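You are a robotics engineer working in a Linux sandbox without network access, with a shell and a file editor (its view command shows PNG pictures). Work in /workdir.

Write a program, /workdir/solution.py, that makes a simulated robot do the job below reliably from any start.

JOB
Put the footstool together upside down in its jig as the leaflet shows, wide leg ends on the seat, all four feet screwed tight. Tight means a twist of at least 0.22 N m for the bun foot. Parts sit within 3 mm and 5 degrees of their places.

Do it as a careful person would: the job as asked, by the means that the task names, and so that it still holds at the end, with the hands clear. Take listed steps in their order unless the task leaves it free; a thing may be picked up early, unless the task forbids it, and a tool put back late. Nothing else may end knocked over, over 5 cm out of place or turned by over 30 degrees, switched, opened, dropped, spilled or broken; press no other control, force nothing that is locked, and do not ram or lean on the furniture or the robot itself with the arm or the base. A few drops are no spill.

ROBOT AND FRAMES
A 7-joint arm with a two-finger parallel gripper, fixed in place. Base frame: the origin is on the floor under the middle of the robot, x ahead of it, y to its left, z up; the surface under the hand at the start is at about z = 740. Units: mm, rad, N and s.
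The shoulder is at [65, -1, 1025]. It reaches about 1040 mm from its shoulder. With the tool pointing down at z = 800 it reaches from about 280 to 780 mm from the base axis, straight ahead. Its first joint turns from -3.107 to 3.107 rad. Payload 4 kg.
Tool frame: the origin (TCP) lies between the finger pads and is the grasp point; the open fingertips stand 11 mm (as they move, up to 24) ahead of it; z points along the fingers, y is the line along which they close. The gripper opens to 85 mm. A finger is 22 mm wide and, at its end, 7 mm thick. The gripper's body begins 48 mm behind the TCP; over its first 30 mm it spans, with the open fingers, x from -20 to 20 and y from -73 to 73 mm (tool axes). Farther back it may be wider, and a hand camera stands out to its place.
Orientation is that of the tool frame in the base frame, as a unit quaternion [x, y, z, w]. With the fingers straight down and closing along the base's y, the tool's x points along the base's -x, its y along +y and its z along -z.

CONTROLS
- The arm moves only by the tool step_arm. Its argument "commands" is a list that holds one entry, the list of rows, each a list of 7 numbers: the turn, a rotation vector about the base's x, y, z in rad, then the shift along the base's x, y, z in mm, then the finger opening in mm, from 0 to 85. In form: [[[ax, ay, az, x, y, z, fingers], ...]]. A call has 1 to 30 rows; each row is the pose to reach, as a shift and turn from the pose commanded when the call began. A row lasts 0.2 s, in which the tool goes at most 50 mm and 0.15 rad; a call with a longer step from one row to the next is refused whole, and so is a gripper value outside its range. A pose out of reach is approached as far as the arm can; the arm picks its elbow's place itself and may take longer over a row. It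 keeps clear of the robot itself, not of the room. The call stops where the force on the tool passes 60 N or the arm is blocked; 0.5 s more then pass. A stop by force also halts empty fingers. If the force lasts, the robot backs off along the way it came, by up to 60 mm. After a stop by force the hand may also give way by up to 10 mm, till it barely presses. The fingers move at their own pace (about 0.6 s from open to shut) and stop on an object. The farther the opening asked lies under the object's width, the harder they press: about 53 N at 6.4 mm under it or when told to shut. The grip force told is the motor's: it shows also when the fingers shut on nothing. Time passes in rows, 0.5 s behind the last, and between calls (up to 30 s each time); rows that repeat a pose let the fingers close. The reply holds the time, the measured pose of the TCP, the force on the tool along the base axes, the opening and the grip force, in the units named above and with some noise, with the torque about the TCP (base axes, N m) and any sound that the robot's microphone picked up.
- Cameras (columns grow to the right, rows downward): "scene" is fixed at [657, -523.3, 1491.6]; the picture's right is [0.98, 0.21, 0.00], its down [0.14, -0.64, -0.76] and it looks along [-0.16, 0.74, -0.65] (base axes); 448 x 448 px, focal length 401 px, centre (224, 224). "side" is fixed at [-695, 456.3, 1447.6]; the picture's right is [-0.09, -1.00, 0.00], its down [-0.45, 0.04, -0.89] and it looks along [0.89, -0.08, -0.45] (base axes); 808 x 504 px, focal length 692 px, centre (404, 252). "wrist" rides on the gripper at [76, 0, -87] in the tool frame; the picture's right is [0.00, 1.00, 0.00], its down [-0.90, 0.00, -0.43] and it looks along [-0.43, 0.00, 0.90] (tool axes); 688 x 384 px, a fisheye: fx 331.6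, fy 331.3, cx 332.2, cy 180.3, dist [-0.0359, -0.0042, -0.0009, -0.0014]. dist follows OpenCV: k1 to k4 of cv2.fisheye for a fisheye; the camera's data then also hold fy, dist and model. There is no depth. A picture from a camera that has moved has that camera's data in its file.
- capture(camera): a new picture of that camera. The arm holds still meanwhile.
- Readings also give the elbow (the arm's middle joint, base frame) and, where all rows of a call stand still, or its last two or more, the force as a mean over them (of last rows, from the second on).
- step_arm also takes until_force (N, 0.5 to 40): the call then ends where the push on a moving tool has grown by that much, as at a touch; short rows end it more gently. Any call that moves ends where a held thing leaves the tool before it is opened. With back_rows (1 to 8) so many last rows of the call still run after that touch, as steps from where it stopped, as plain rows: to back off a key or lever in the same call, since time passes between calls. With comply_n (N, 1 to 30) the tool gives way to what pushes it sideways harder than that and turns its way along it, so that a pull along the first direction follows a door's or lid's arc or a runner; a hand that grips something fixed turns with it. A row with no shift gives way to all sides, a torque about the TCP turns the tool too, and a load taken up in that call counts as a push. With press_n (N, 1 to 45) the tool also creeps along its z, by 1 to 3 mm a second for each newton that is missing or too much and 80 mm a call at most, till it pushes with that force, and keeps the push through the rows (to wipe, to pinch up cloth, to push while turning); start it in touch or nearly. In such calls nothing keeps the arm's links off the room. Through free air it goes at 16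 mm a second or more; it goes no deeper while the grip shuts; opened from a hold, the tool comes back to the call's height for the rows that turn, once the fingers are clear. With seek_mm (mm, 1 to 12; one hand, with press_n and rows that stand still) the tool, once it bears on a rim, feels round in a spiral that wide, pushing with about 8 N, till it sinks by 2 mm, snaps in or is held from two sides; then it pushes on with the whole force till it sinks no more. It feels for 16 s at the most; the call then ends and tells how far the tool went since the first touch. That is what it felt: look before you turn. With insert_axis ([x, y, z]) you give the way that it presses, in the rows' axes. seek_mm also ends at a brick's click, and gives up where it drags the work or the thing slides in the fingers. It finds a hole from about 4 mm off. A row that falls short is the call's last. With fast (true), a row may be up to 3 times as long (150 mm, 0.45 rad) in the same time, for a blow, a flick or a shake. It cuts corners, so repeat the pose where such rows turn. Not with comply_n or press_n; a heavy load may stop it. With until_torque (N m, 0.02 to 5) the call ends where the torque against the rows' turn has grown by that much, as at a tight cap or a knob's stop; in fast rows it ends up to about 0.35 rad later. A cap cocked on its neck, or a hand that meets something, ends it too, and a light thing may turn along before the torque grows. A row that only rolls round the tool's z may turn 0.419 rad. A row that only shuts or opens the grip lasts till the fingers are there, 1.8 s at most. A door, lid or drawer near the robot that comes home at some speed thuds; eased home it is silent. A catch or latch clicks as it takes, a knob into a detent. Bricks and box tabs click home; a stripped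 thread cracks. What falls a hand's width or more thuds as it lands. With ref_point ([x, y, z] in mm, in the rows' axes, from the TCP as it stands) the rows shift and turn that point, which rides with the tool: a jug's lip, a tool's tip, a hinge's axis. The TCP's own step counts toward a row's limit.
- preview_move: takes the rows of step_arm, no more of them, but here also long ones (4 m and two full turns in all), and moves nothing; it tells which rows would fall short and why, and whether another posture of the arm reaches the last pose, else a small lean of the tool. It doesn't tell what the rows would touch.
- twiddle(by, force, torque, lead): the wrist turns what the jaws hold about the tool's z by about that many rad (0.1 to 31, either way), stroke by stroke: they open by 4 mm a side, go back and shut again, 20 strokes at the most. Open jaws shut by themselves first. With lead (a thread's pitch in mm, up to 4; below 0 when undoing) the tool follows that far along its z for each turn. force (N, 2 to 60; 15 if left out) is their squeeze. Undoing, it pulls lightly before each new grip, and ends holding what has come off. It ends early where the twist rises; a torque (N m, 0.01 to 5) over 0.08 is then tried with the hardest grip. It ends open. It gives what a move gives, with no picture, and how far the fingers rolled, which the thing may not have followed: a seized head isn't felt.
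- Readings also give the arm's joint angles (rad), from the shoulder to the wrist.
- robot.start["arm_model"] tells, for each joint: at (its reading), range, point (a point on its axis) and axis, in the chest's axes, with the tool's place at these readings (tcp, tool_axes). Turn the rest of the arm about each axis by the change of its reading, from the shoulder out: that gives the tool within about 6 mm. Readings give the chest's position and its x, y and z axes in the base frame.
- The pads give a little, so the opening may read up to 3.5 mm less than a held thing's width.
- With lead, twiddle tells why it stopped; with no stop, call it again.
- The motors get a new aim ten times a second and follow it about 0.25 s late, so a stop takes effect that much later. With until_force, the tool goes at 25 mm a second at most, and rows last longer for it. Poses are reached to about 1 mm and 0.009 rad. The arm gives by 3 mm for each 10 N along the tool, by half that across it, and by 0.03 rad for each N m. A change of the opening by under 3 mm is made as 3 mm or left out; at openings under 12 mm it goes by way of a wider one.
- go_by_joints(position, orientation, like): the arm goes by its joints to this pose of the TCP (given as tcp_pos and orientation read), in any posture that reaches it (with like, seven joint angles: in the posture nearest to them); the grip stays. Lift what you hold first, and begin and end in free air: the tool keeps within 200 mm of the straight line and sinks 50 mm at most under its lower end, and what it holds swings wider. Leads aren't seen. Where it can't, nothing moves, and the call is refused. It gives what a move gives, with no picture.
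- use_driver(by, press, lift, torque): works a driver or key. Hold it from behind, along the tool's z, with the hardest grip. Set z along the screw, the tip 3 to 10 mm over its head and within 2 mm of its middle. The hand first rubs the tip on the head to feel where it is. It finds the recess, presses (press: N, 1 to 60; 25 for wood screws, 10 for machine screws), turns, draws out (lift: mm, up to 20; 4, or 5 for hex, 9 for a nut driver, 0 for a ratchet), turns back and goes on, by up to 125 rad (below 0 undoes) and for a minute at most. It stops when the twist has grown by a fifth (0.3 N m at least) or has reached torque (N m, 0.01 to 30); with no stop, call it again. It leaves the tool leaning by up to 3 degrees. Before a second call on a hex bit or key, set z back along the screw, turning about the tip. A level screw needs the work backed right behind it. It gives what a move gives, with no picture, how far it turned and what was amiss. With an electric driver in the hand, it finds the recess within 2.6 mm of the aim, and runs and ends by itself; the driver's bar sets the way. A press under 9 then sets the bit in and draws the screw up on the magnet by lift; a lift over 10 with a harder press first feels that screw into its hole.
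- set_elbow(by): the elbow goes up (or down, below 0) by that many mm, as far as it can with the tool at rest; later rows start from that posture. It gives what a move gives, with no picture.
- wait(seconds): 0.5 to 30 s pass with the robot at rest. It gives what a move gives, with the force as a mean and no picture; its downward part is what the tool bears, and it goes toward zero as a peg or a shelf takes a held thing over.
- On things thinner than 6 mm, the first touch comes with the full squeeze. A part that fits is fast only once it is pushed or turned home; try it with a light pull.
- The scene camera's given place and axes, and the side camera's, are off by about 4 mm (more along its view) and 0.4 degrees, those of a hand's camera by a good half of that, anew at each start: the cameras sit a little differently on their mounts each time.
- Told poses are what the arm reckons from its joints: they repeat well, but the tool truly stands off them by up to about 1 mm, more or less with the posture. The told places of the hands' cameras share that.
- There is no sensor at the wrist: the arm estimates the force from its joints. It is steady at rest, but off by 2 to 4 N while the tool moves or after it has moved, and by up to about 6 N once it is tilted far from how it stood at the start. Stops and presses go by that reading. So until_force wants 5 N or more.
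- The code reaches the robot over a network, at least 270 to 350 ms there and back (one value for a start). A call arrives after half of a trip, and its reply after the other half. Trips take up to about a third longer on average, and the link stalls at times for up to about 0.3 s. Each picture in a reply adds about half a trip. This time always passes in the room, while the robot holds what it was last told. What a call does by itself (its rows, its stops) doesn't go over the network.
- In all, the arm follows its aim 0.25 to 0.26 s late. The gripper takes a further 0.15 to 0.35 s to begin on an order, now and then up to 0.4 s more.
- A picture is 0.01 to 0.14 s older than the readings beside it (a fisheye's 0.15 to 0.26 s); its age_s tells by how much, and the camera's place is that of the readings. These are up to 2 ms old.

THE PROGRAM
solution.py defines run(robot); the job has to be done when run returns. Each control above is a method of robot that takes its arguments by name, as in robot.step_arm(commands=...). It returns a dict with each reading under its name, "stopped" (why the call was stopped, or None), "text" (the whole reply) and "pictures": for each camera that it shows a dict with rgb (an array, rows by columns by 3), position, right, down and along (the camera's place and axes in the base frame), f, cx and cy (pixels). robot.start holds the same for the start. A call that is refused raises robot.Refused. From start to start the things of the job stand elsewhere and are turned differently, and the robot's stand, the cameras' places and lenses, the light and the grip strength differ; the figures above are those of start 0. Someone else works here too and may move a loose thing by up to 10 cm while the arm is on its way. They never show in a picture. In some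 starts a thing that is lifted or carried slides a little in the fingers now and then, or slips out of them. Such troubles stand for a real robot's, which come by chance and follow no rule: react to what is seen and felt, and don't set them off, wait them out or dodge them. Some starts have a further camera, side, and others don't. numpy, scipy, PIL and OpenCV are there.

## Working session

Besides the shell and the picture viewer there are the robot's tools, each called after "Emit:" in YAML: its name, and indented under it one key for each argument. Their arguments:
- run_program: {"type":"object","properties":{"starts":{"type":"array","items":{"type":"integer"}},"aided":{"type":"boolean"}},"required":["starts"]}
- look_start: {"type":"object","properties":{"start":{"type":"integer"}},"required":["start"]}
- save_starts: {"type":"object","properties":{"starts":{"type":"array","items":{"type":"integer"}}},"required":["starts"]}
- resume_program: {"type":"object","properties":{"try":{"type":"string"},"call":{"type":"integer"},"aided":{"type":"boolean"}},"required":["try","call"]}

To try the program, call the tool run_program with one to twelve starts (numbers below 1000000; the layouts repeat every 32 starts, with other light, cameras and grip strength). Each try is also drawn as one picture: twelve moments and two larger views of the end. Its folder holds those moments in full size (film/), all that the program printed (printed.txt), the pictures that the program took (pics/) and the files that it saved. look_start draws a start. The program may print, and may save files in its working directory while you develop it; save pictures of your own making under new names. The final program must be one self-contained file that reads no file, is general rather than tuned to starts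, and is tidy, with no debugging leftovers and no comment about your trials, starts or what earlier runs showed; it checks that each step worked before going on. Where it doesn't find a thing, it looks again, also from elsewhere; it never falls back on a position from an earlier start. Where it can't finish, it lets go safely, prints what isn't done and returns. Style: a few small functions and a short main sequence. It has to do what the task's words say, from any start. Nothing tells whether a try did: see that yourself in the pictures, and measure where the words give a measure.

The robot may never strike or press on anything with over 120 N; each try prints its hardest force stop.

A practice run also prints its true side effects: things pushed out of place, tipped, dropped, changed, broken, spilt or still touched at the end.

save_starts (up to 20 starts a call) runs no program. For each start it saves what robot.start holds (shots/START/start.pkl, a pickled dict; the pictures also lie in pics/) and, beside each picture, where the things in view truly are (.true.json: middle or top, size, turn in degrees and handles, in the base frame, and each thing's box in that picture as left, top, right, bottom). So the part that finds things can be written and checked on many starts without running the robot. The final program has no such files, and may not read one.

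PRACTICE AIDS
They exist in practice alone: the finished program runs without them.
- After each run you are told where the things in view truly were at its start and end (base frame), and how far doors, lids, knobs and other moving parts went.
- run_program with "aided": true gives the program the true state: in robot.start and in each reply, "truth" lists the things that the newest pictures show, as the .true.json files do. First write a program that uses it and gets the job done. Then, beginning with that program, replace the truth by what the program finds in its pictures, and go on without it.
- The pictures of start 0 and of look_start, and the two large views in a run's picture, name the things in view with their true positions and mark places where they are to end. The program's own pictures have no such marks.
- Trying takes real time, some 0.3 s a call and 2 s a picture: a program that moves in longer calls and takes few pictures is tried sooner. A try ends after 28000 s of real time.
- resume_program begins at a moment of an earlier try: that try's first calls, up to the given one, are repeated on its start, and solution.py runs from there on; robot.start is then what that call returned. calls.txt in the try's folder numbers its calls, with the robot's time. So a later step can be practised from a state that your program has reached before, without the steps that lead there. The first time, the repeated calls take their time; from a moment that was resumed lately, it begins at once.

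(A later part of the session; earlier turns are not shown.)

View /workdir/tmp/a.png

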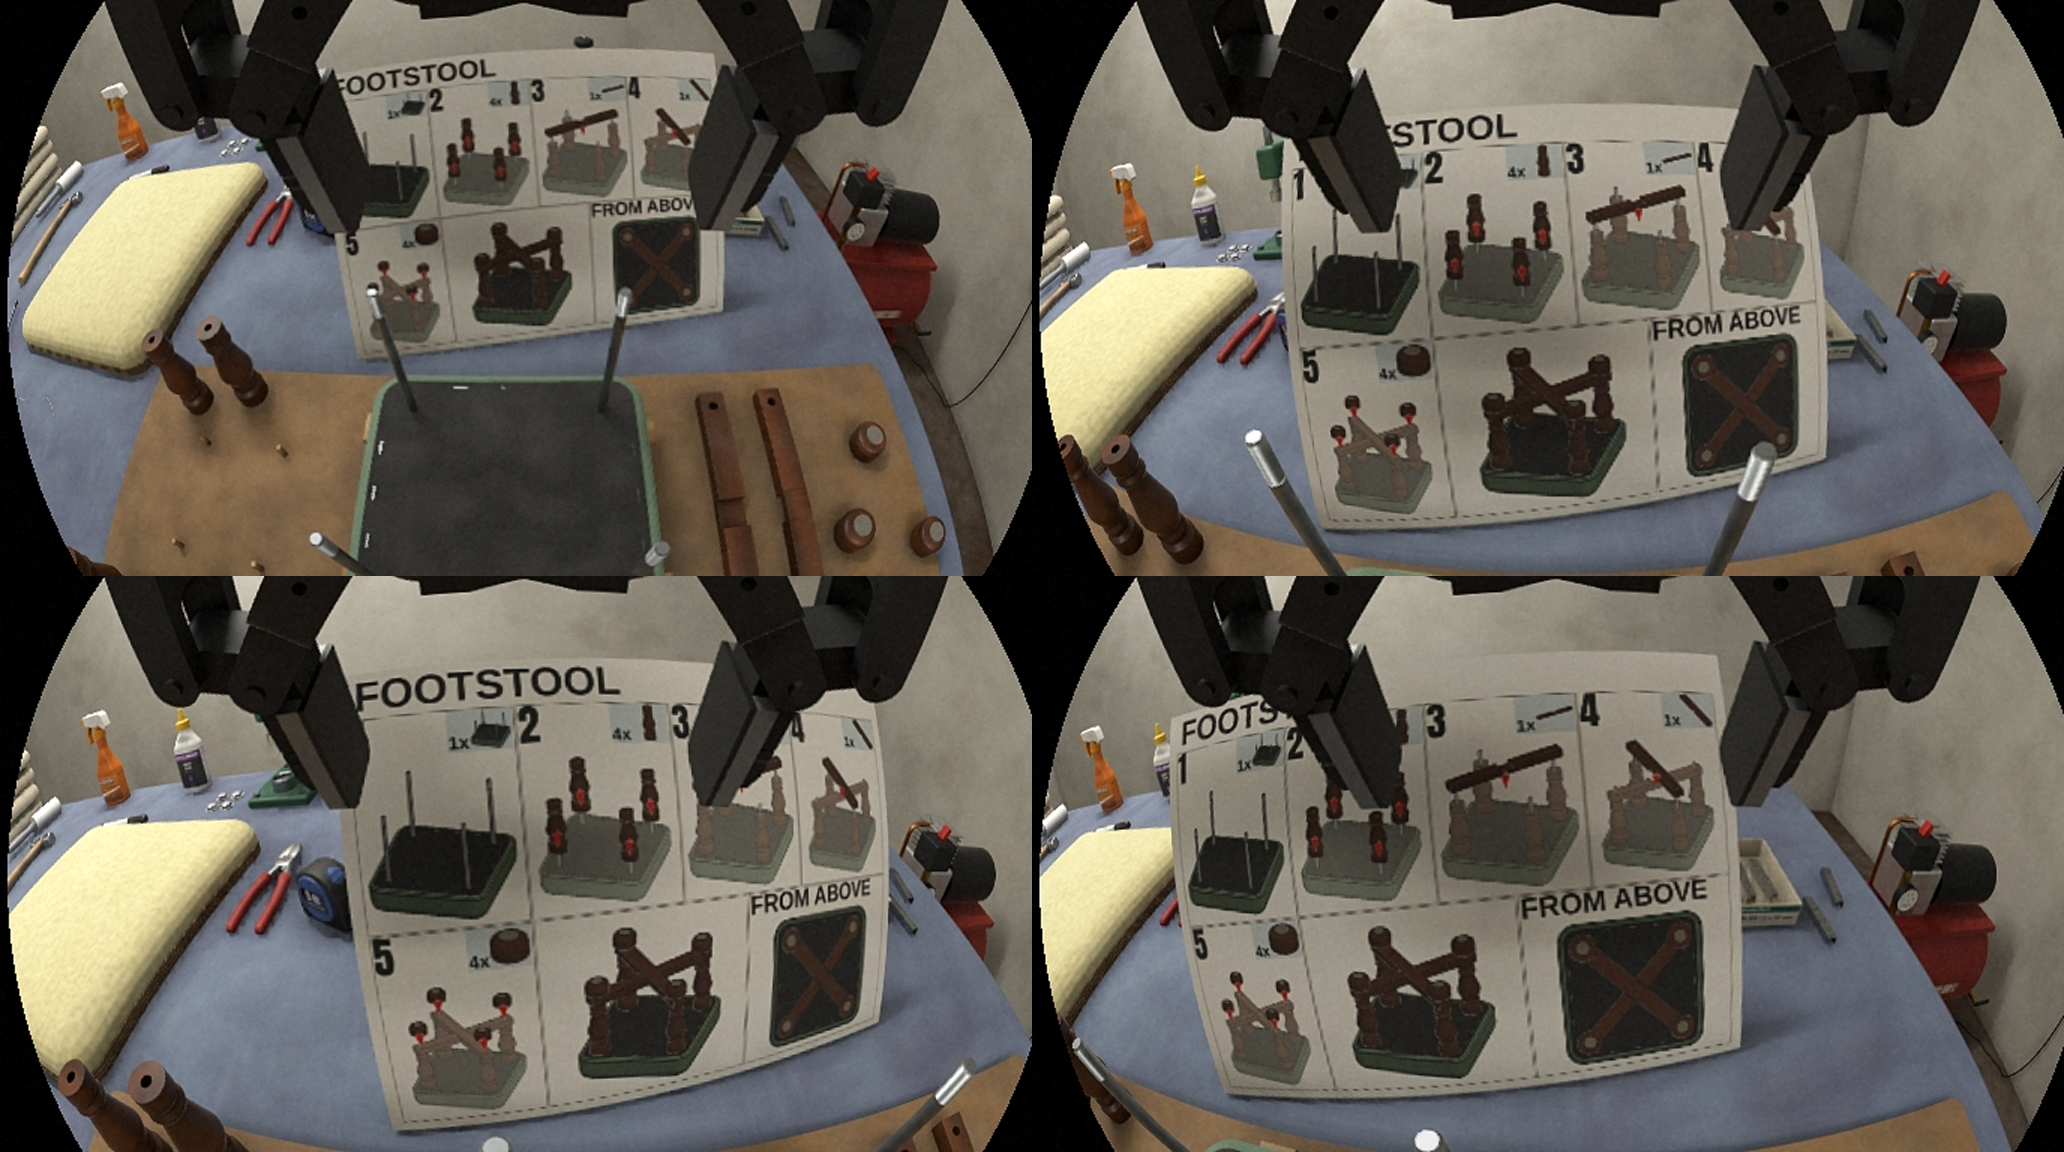

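View /workdir/tmp/b.png

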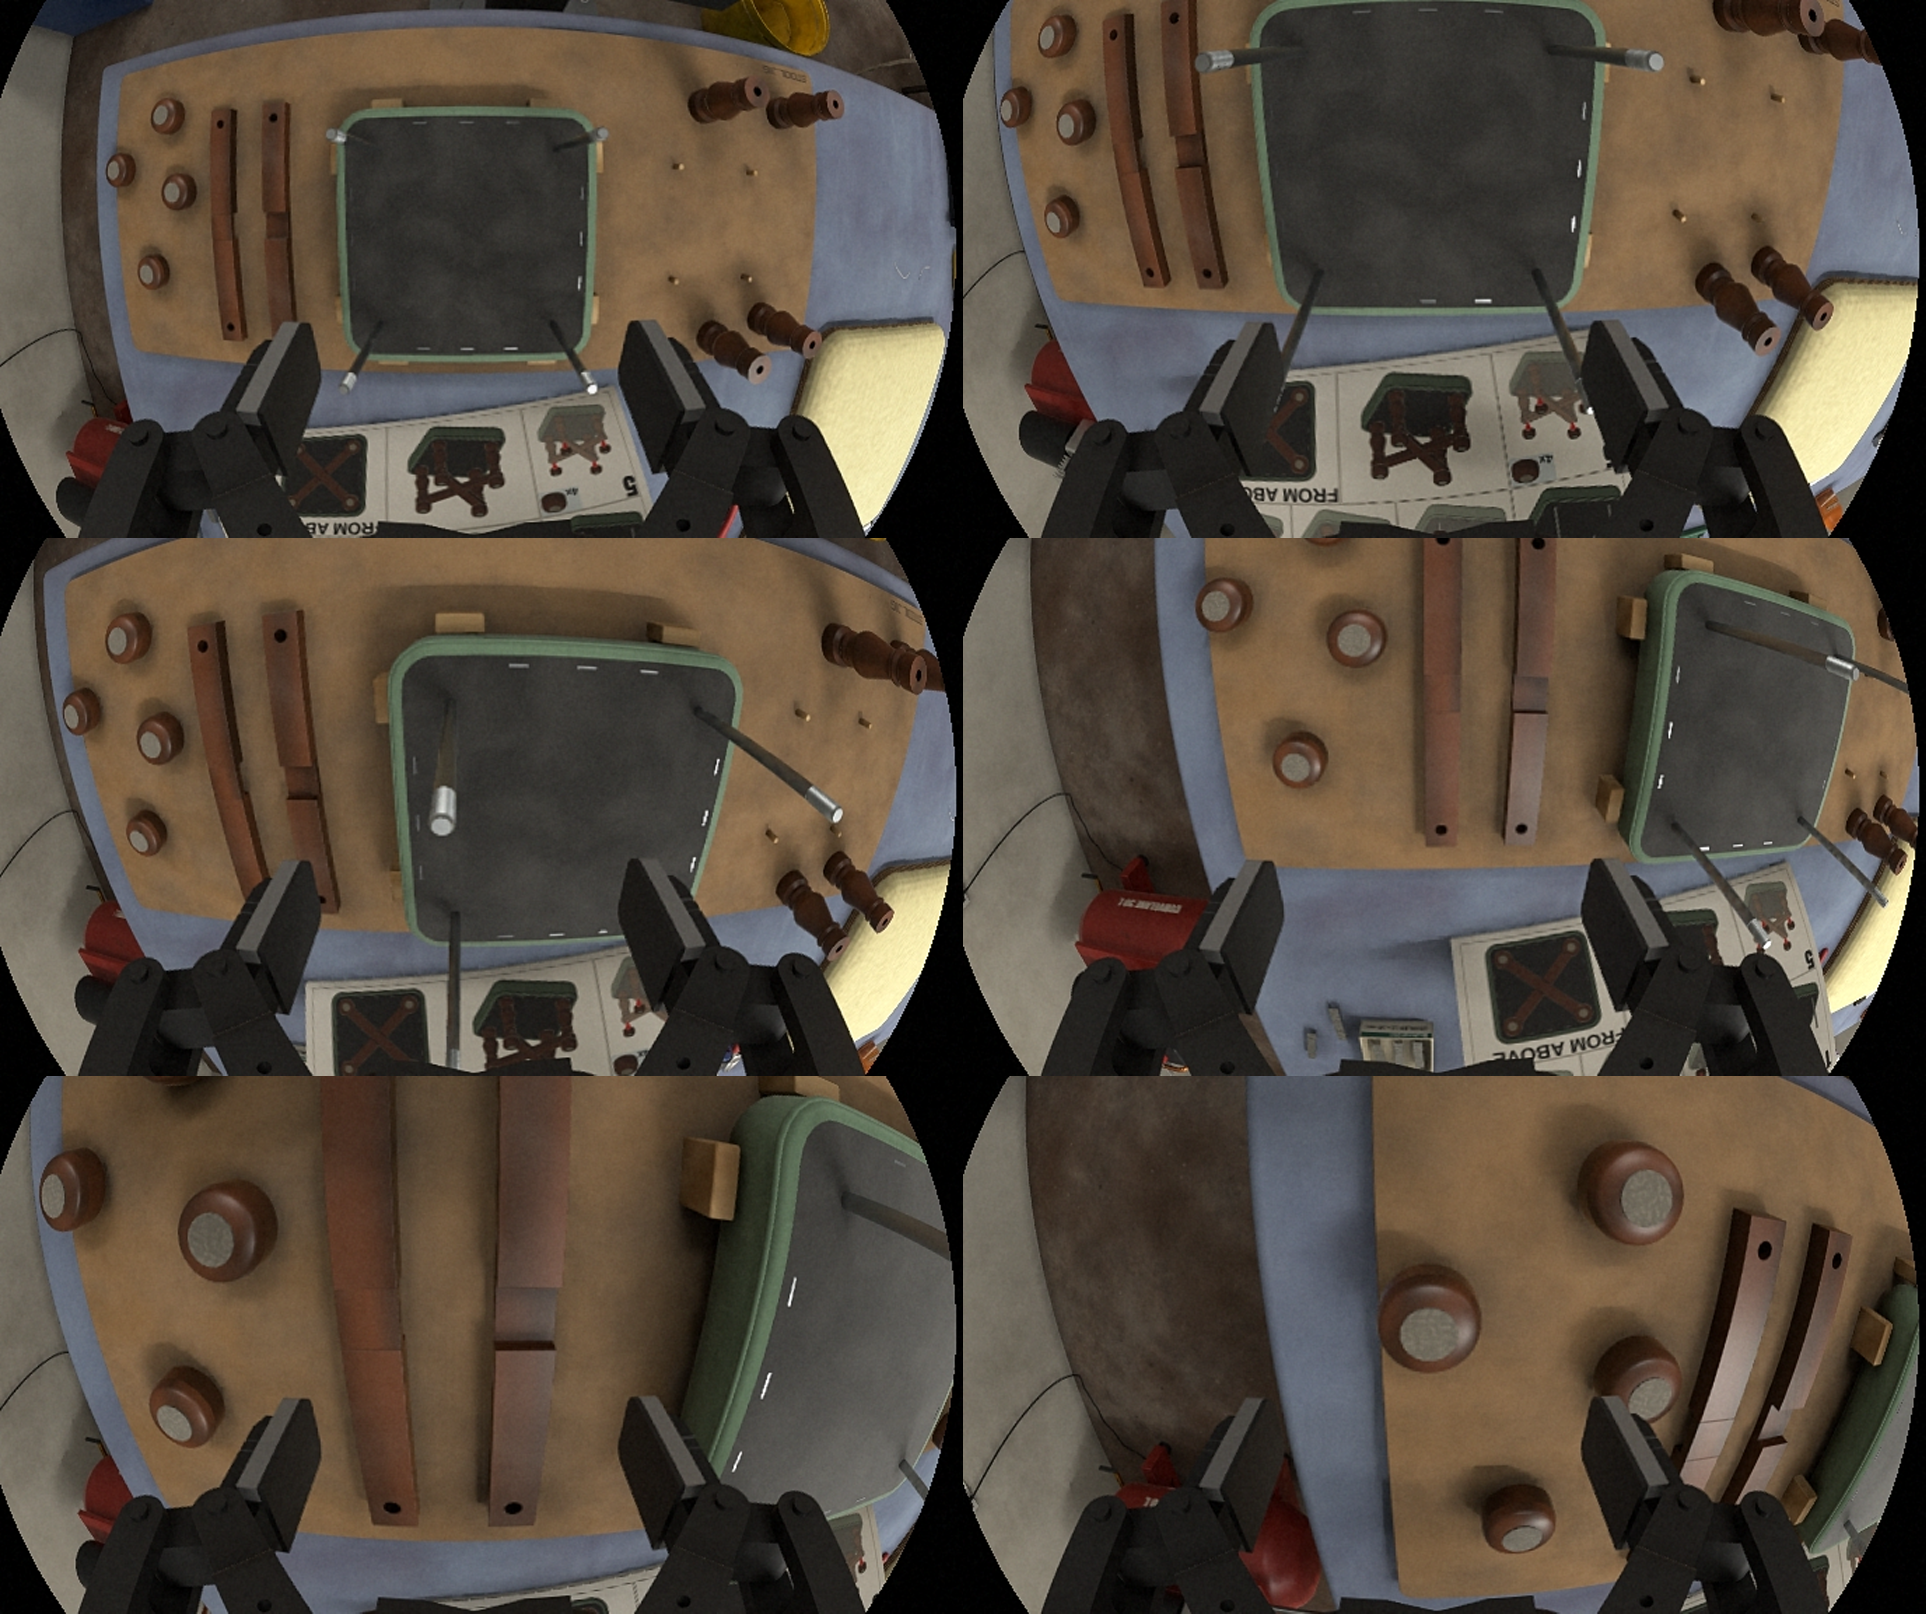

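View /workdir/tmp/c.png

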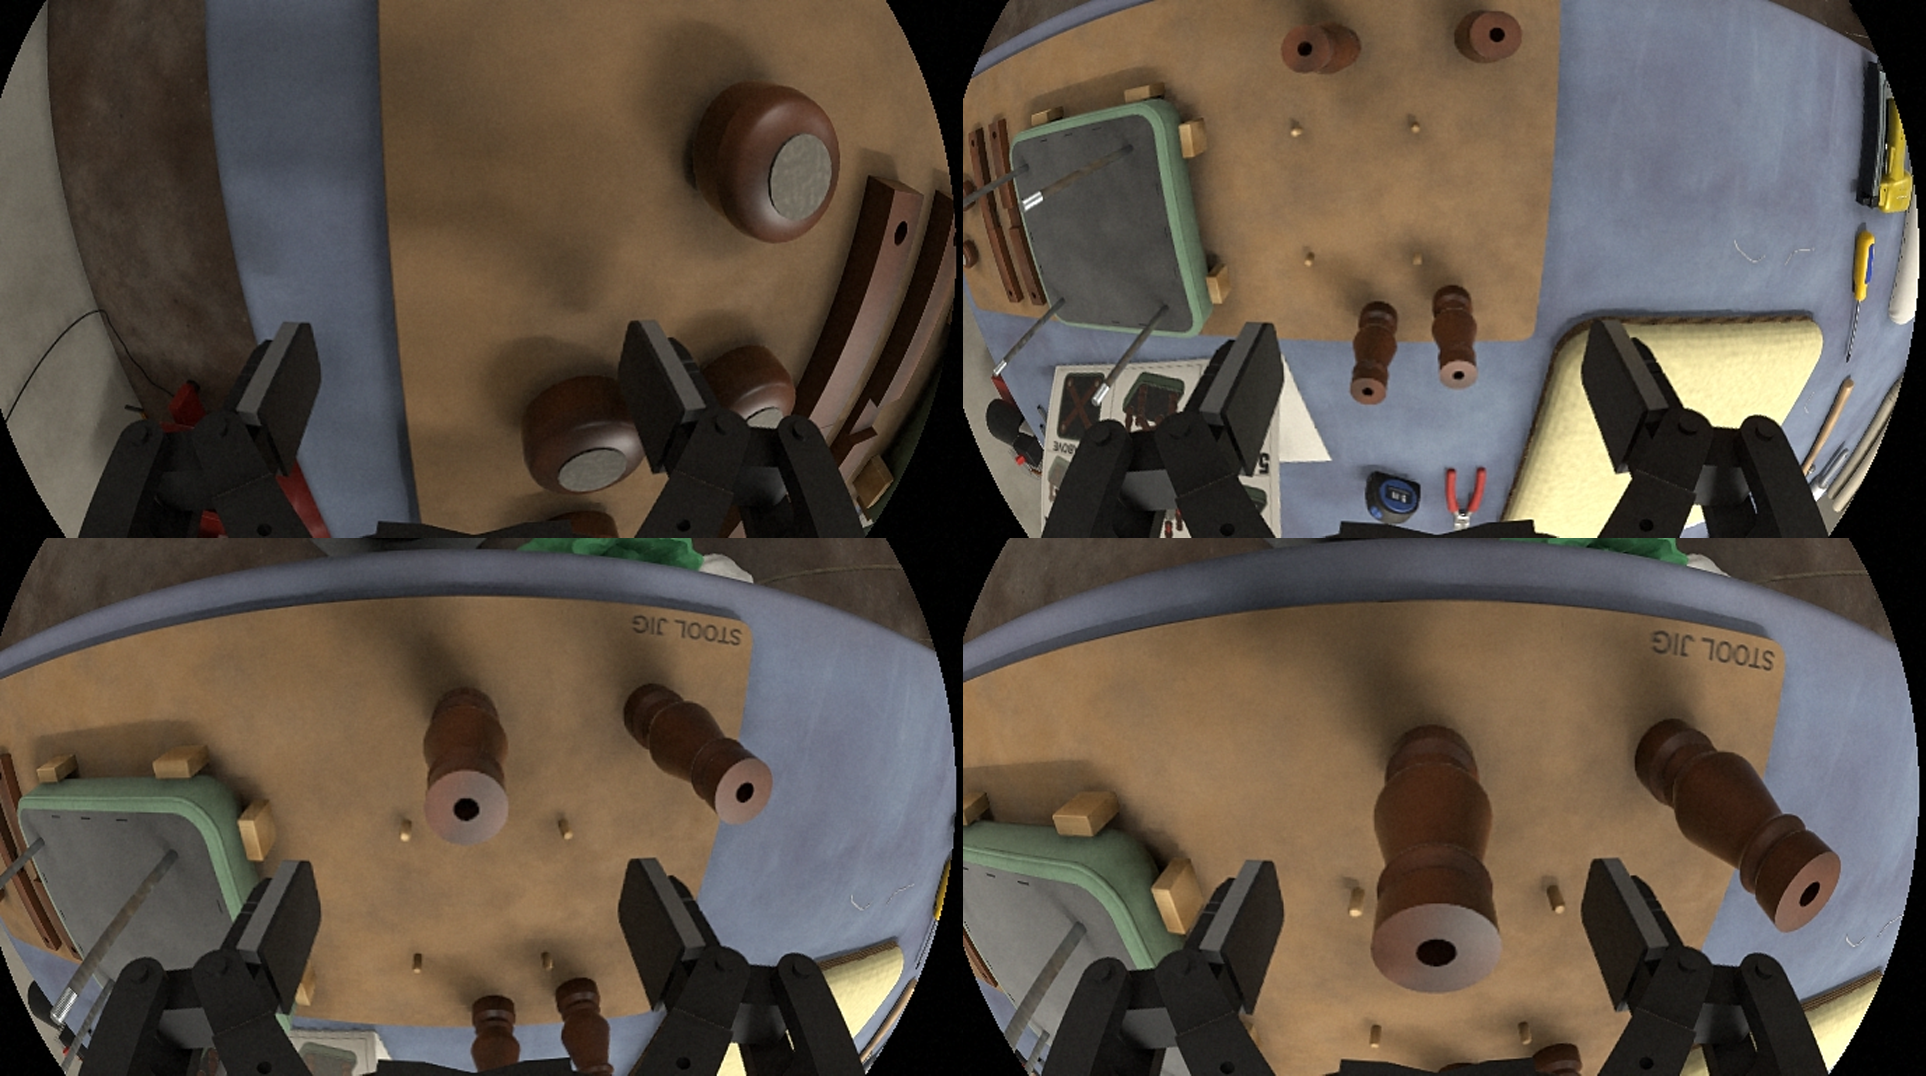

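```bash
cd /workdir && python3 -c "
import cv2,numpy as np
d='runs/003_start13/pics/'
a=cv2.resize(cv2.imread(d+'000_scene.png'),(756,756),interpolation=cv2.INTER_CUBIC); b=cv2.resize(cv2.imread(d+'000_side.png'),None,fx=1.5,fy=1.5)
print(b.shape)
cv2.imwrite('tmp/a.png',np.hstack([a,cv2.resize(b,(int(b.shape[1]*756/b.shape[0]),756))]))
im=cv2.imread('runs/004_start1/pics/009_wrist.png')[::-1,::-1]
cv2.imwrite('tmp/b.png',cv2.resize(np.clip(im[60:350,80:490]*1.6,0,255).astype('uint8'),None,fx=3.5,fy=3.5,interpolation=cv2.INTER_CUBIC))
"
```

```text
(756, 1212, 3)
```

View /workdir/tmp/a.png

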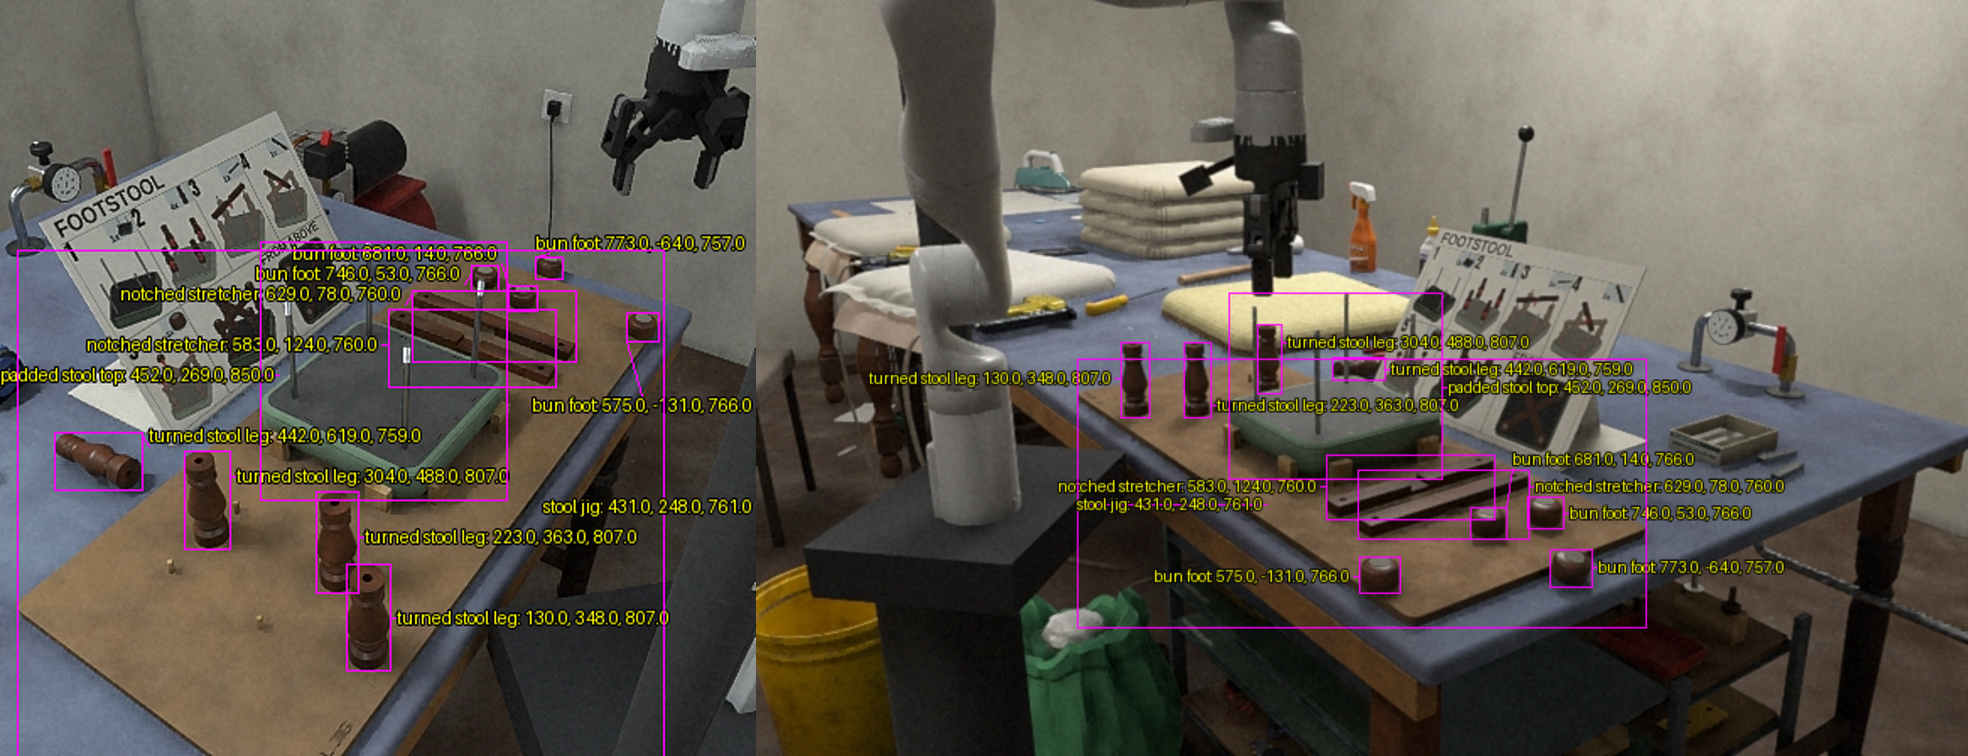

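View /workdir/tmp/b.png

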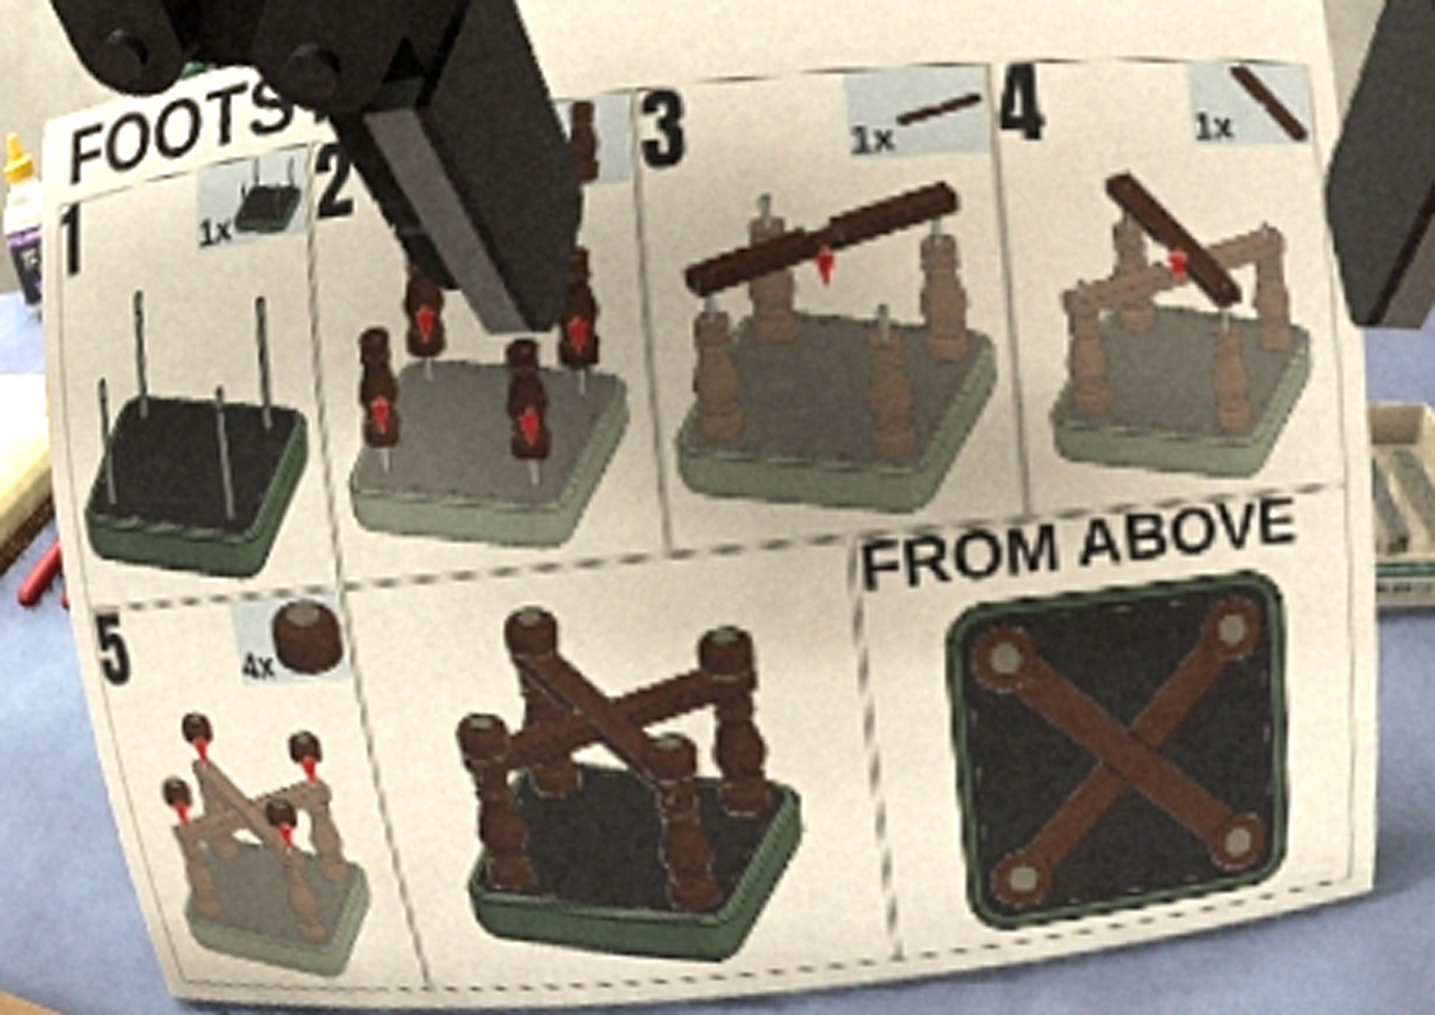

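```bash
cd /workdir && cat > geo.py <<'E'
import numpy as np, cv2, json, pickle, glob
from scipy.spatial.transform import Rotation as Rot
from scipy.optimize import least_squares
def load(path):
    d=json.load(open(path.replace('.png','.json'))); d['rgb']=cv2.imread(path)[:,:,::-1].copy(); return d
def axes(p):
    A=np.array([p['right'],p['down'],p['along']],float); u,_,v=np.linalg.svd(A); return u@v
def project(p,X):
    c=(np.asarray(X,float)-p['position'])@axes(p).T
    if 'dist' not in p: return c[...,:2]/c[...,2:]*p['f']+[p['cx'],p['cy']]
    r=np.hypot(c[...,0],c[...,1])+1e-9; t=np.arctan2(r,c[...,2]); k=p['dist']
    td=t*(1+k[0]*t**2+k[1]*t**4+k[2]*t**6+k[3]*t**8)
    return c[...,:2]*(td/r)[...,None]*[p['f'],p['fy']]+[p['cx'],p['cy']]
def ray(p,uv):
    q=(np.asarray(uv,float)-[p['cx'],p['cy']])/[p['f'],p.get('fy',p['f'])]
    if 'dist' not in p: c=np.concatenate([q,np.ones_like(q[...,:1])],-1)
    else:
        td=np.hypot(q[...,0],q[...,1])+1e-9; t=td.copy(); k=p['dist']
        for _ in range(8): t=td/(1+k[0]*t**2+k[1]*t**4+k[2]*t**6+k[3]*t**8)
        c=np.concatenate([q*(np.sin(t)/td)[...,None],np.cos(t)[...,None]],-1)
    c=c@axes(p); return c/np.linalg.norm(c,axis=-1,keepdims=True)
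def onz(p,uv,z):
    d=ray(p,uv); return p['position']+d*((z-p['position'][2])/d[...,2:])
def ortho(p,o,a,b,wa,wb,s):
    """plane picture: centre o, columns along a, rows along b"""
    i,j=np.meshgrid(np.arange(-wa,wa+1e-6,s),np.arange(-wb,wb+1e-6,s))
    X=np.array(o,float)+i[...,None]*np.array(a,float)+j[...,None]*np.array(b,float)
    uv=project(p,X).astype('f4'); return cv2.remap(p['rgb'],uv[...,0],uv[...,1],cv2.INTER_CUBIC)
def grid(im,wa,wb,s,step=5):
    im=im.copy()
    for k in np.arange(-(wa//step)*step,wa+1,step):
        x=int(round((k+wa)/s)); cv2.line(im,(x,0),(x,12 if k%10 else 20),(0,255,255),1)
        if k%10==0: cv2.putText(im,f'{k:g}',(x-8,32),0,0.35,(0,255,255),1)
    for k in np.arange(-(wb//step)*step,wb+1,step):
        y=int(round((k+wb)/s)); cv2.line(im,(0,y),(12 if k%10 else 20,y),(0,255,255),1)
        if k%10==0: cv2.putText(im,f'{k:g}',(22,y+4),0,0.35,(0,255,255),1)
    return im
def save(n,im): cv2.imwrite(n,im[:,:,::-1] if im.ndim==3 else im)
E
cat > tmp/m.py <<'E'
import sys; sys.path.insert(0,'.')
from geo import *
L=lambda n: load(f'runs/004_start1/pics/{n:03d}_wrist.png')
br=lambda im: np.clip(im*1.6,0,255).astype('u1')
o=lambda p,c,a=(1,0,0),b=(0,-1,0),wa=30,wb=30,s=0.125: grid(br(ortho(p,c,a,b,wa,wb,s)),wa,wb,s)
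r1=np.hstack([o(L(36),(321,127,862)),o(L(21),(560,-325,768)),o(L(21),(450,-325,768)),o(L(24),(376,-548,780))])
r2=np.hstack([o(L(16),(382,-208,948)),o(L(14),(382,-208,948)),o(L(14),(382,-52,948)),o(L(12),(538,-52,948))])
save('tmp/a.png',np.vstack([r1,r2]))
E
python3 tmp/m.py
```

```text
(no output)
```

View /workdir/tmp/a.png

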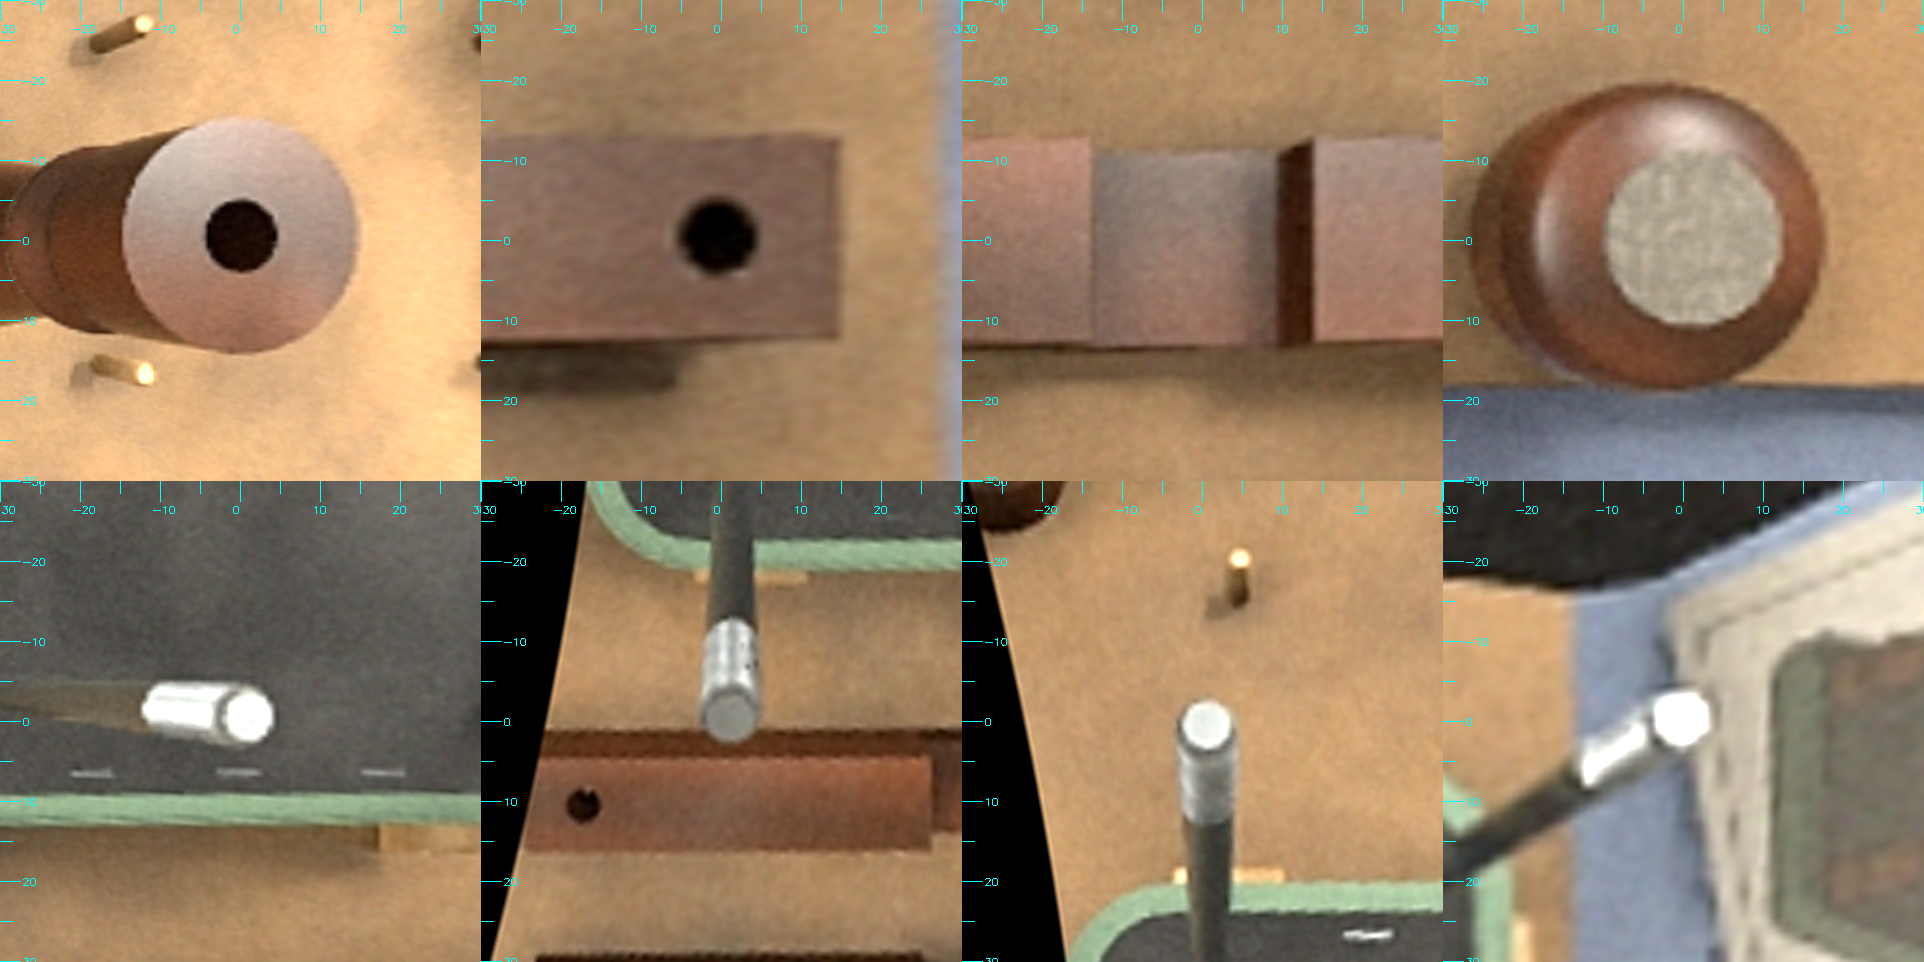

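```bash
cd /workdir && cat > tmp/m.py <<'E'
import sys; sys.path.insert(0,'.')
from geo import *
np.set_printoptions(precision=4,suppress=True,linewidth=200)
for s in range(0,32,4):
    d=pickle.load(open(f'shots/{s}/start.pkl','rb')); p=d['pictures']['wrist']
    R=Rot.from_quat(d['orientation'])
    print(s,R.inv().apply(p['position']-d['tcp_pos']),R.inv().apply(p['along']),R.inv().apply(p['right']),p['f'],p['fy'],p['cx'],p['cy'],p['dist'],p['rgb'].shape)
for n in range(0,14,2):
    d=pickle.load(open(f'runs/004_start1/cap{n:02d}.pkl','rb')); p=d['pictures']['wrist']
    print(d.keys(), [k for k in p])
    break
ims=[]
for s in range(0,32,2):
    d=pickle.load(open(f'shots/{s}/start.pkl','rb')); p=d['pictures']['wrist']
    ims.append(cv2.resize(p['rgb'],None,fx=.7,fy=.7,interpolation=cv2.INTER_AREA))
save('tmp/a.png',np.vstack([np.hstack(ims[i*4:i*4+4]) for i in range(4)]))
E
python3 tmp/m.py
```

```text
0 [ 75.0003   0.0956 -86.4006] [-0.4308 -0.0008  0.9025] [0.0001 1.     0.0009] 331.6 331.3 332.2 180.3 [-0.0359 -0.0042 -0.0009 -0.0014] (384, 688, 3)
4 [ 75.3233  -0.4838 -86.6535] [-0.4303 -0.0017  0.9027] [-0.0024  1.      0.0006] 331.6 331.3 332.2 180.3 [-0.0359 -0.0042 -0.0009 -0.0014] (384, 688, 3)
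8 [ 75.2471  -0.1236 -86.5998] [-0.4313  0.0002  0.9023] [ 0.0004  1.     -0.    ] 331.6 331.3 332.2 180.3 [-0.0359 -0.0042 -0.0009 -0.0014] (384, 688, 3)
12 [ 76.1  -0.6 -86.5] [-0.4317 -0.0009  0.902 ] [-0.0008  1.      0.0007] 331.6 331.3 332.2 180.3 [-0.0359 -0.0042 -0.0009 -0.0014] (384, 688, 3)
16 [ 75.8984   0.8518 -86.4   ] [-0.4314 -0.0002  0.9022] [-0.0015  1.     -0.0005] 331.6 331.3 332.2 180.3 [-0.0359 -0.0042 -0.0009 -0.0014] (384, 688, 3)
20 [ 75.2837   0.325  -86.6544] [-0.43    0.0013  0.9028] [ 0.0003  1.     -0.0013] 331.6 331.3 332.2 180.3 [-0.0359 -0.0042 -0.0009 -0.0014] (384, 688, 3)
24 [ 76.1679   0.8358 -86.3491] [-0.4296 -0.0022  0.9029] [-0.0025  1.      0.0013] 331.6 331.3 332.2 180.3 [-0.0359 -0.0042 -0.0009 -0.0014] (384, 688, 3)
28 [ 75.7  -0.6 -86.9] [-0.4307  0.0001  0.9025] [0.0009 1.     0.0004] 331.6 331.3 332.2 180.3 [-0.0359 -0.0042 -0.0009 -0.0014] (384, 688, 3)
dict_keys(['stopped', 'text', 'taken', 'truth', 'pictures']) ['position', 'right', 'down', 'along', 'f', 'cx', 'cy', 'fy', 'dist', 'model', 'age_s', 'rgb']
```

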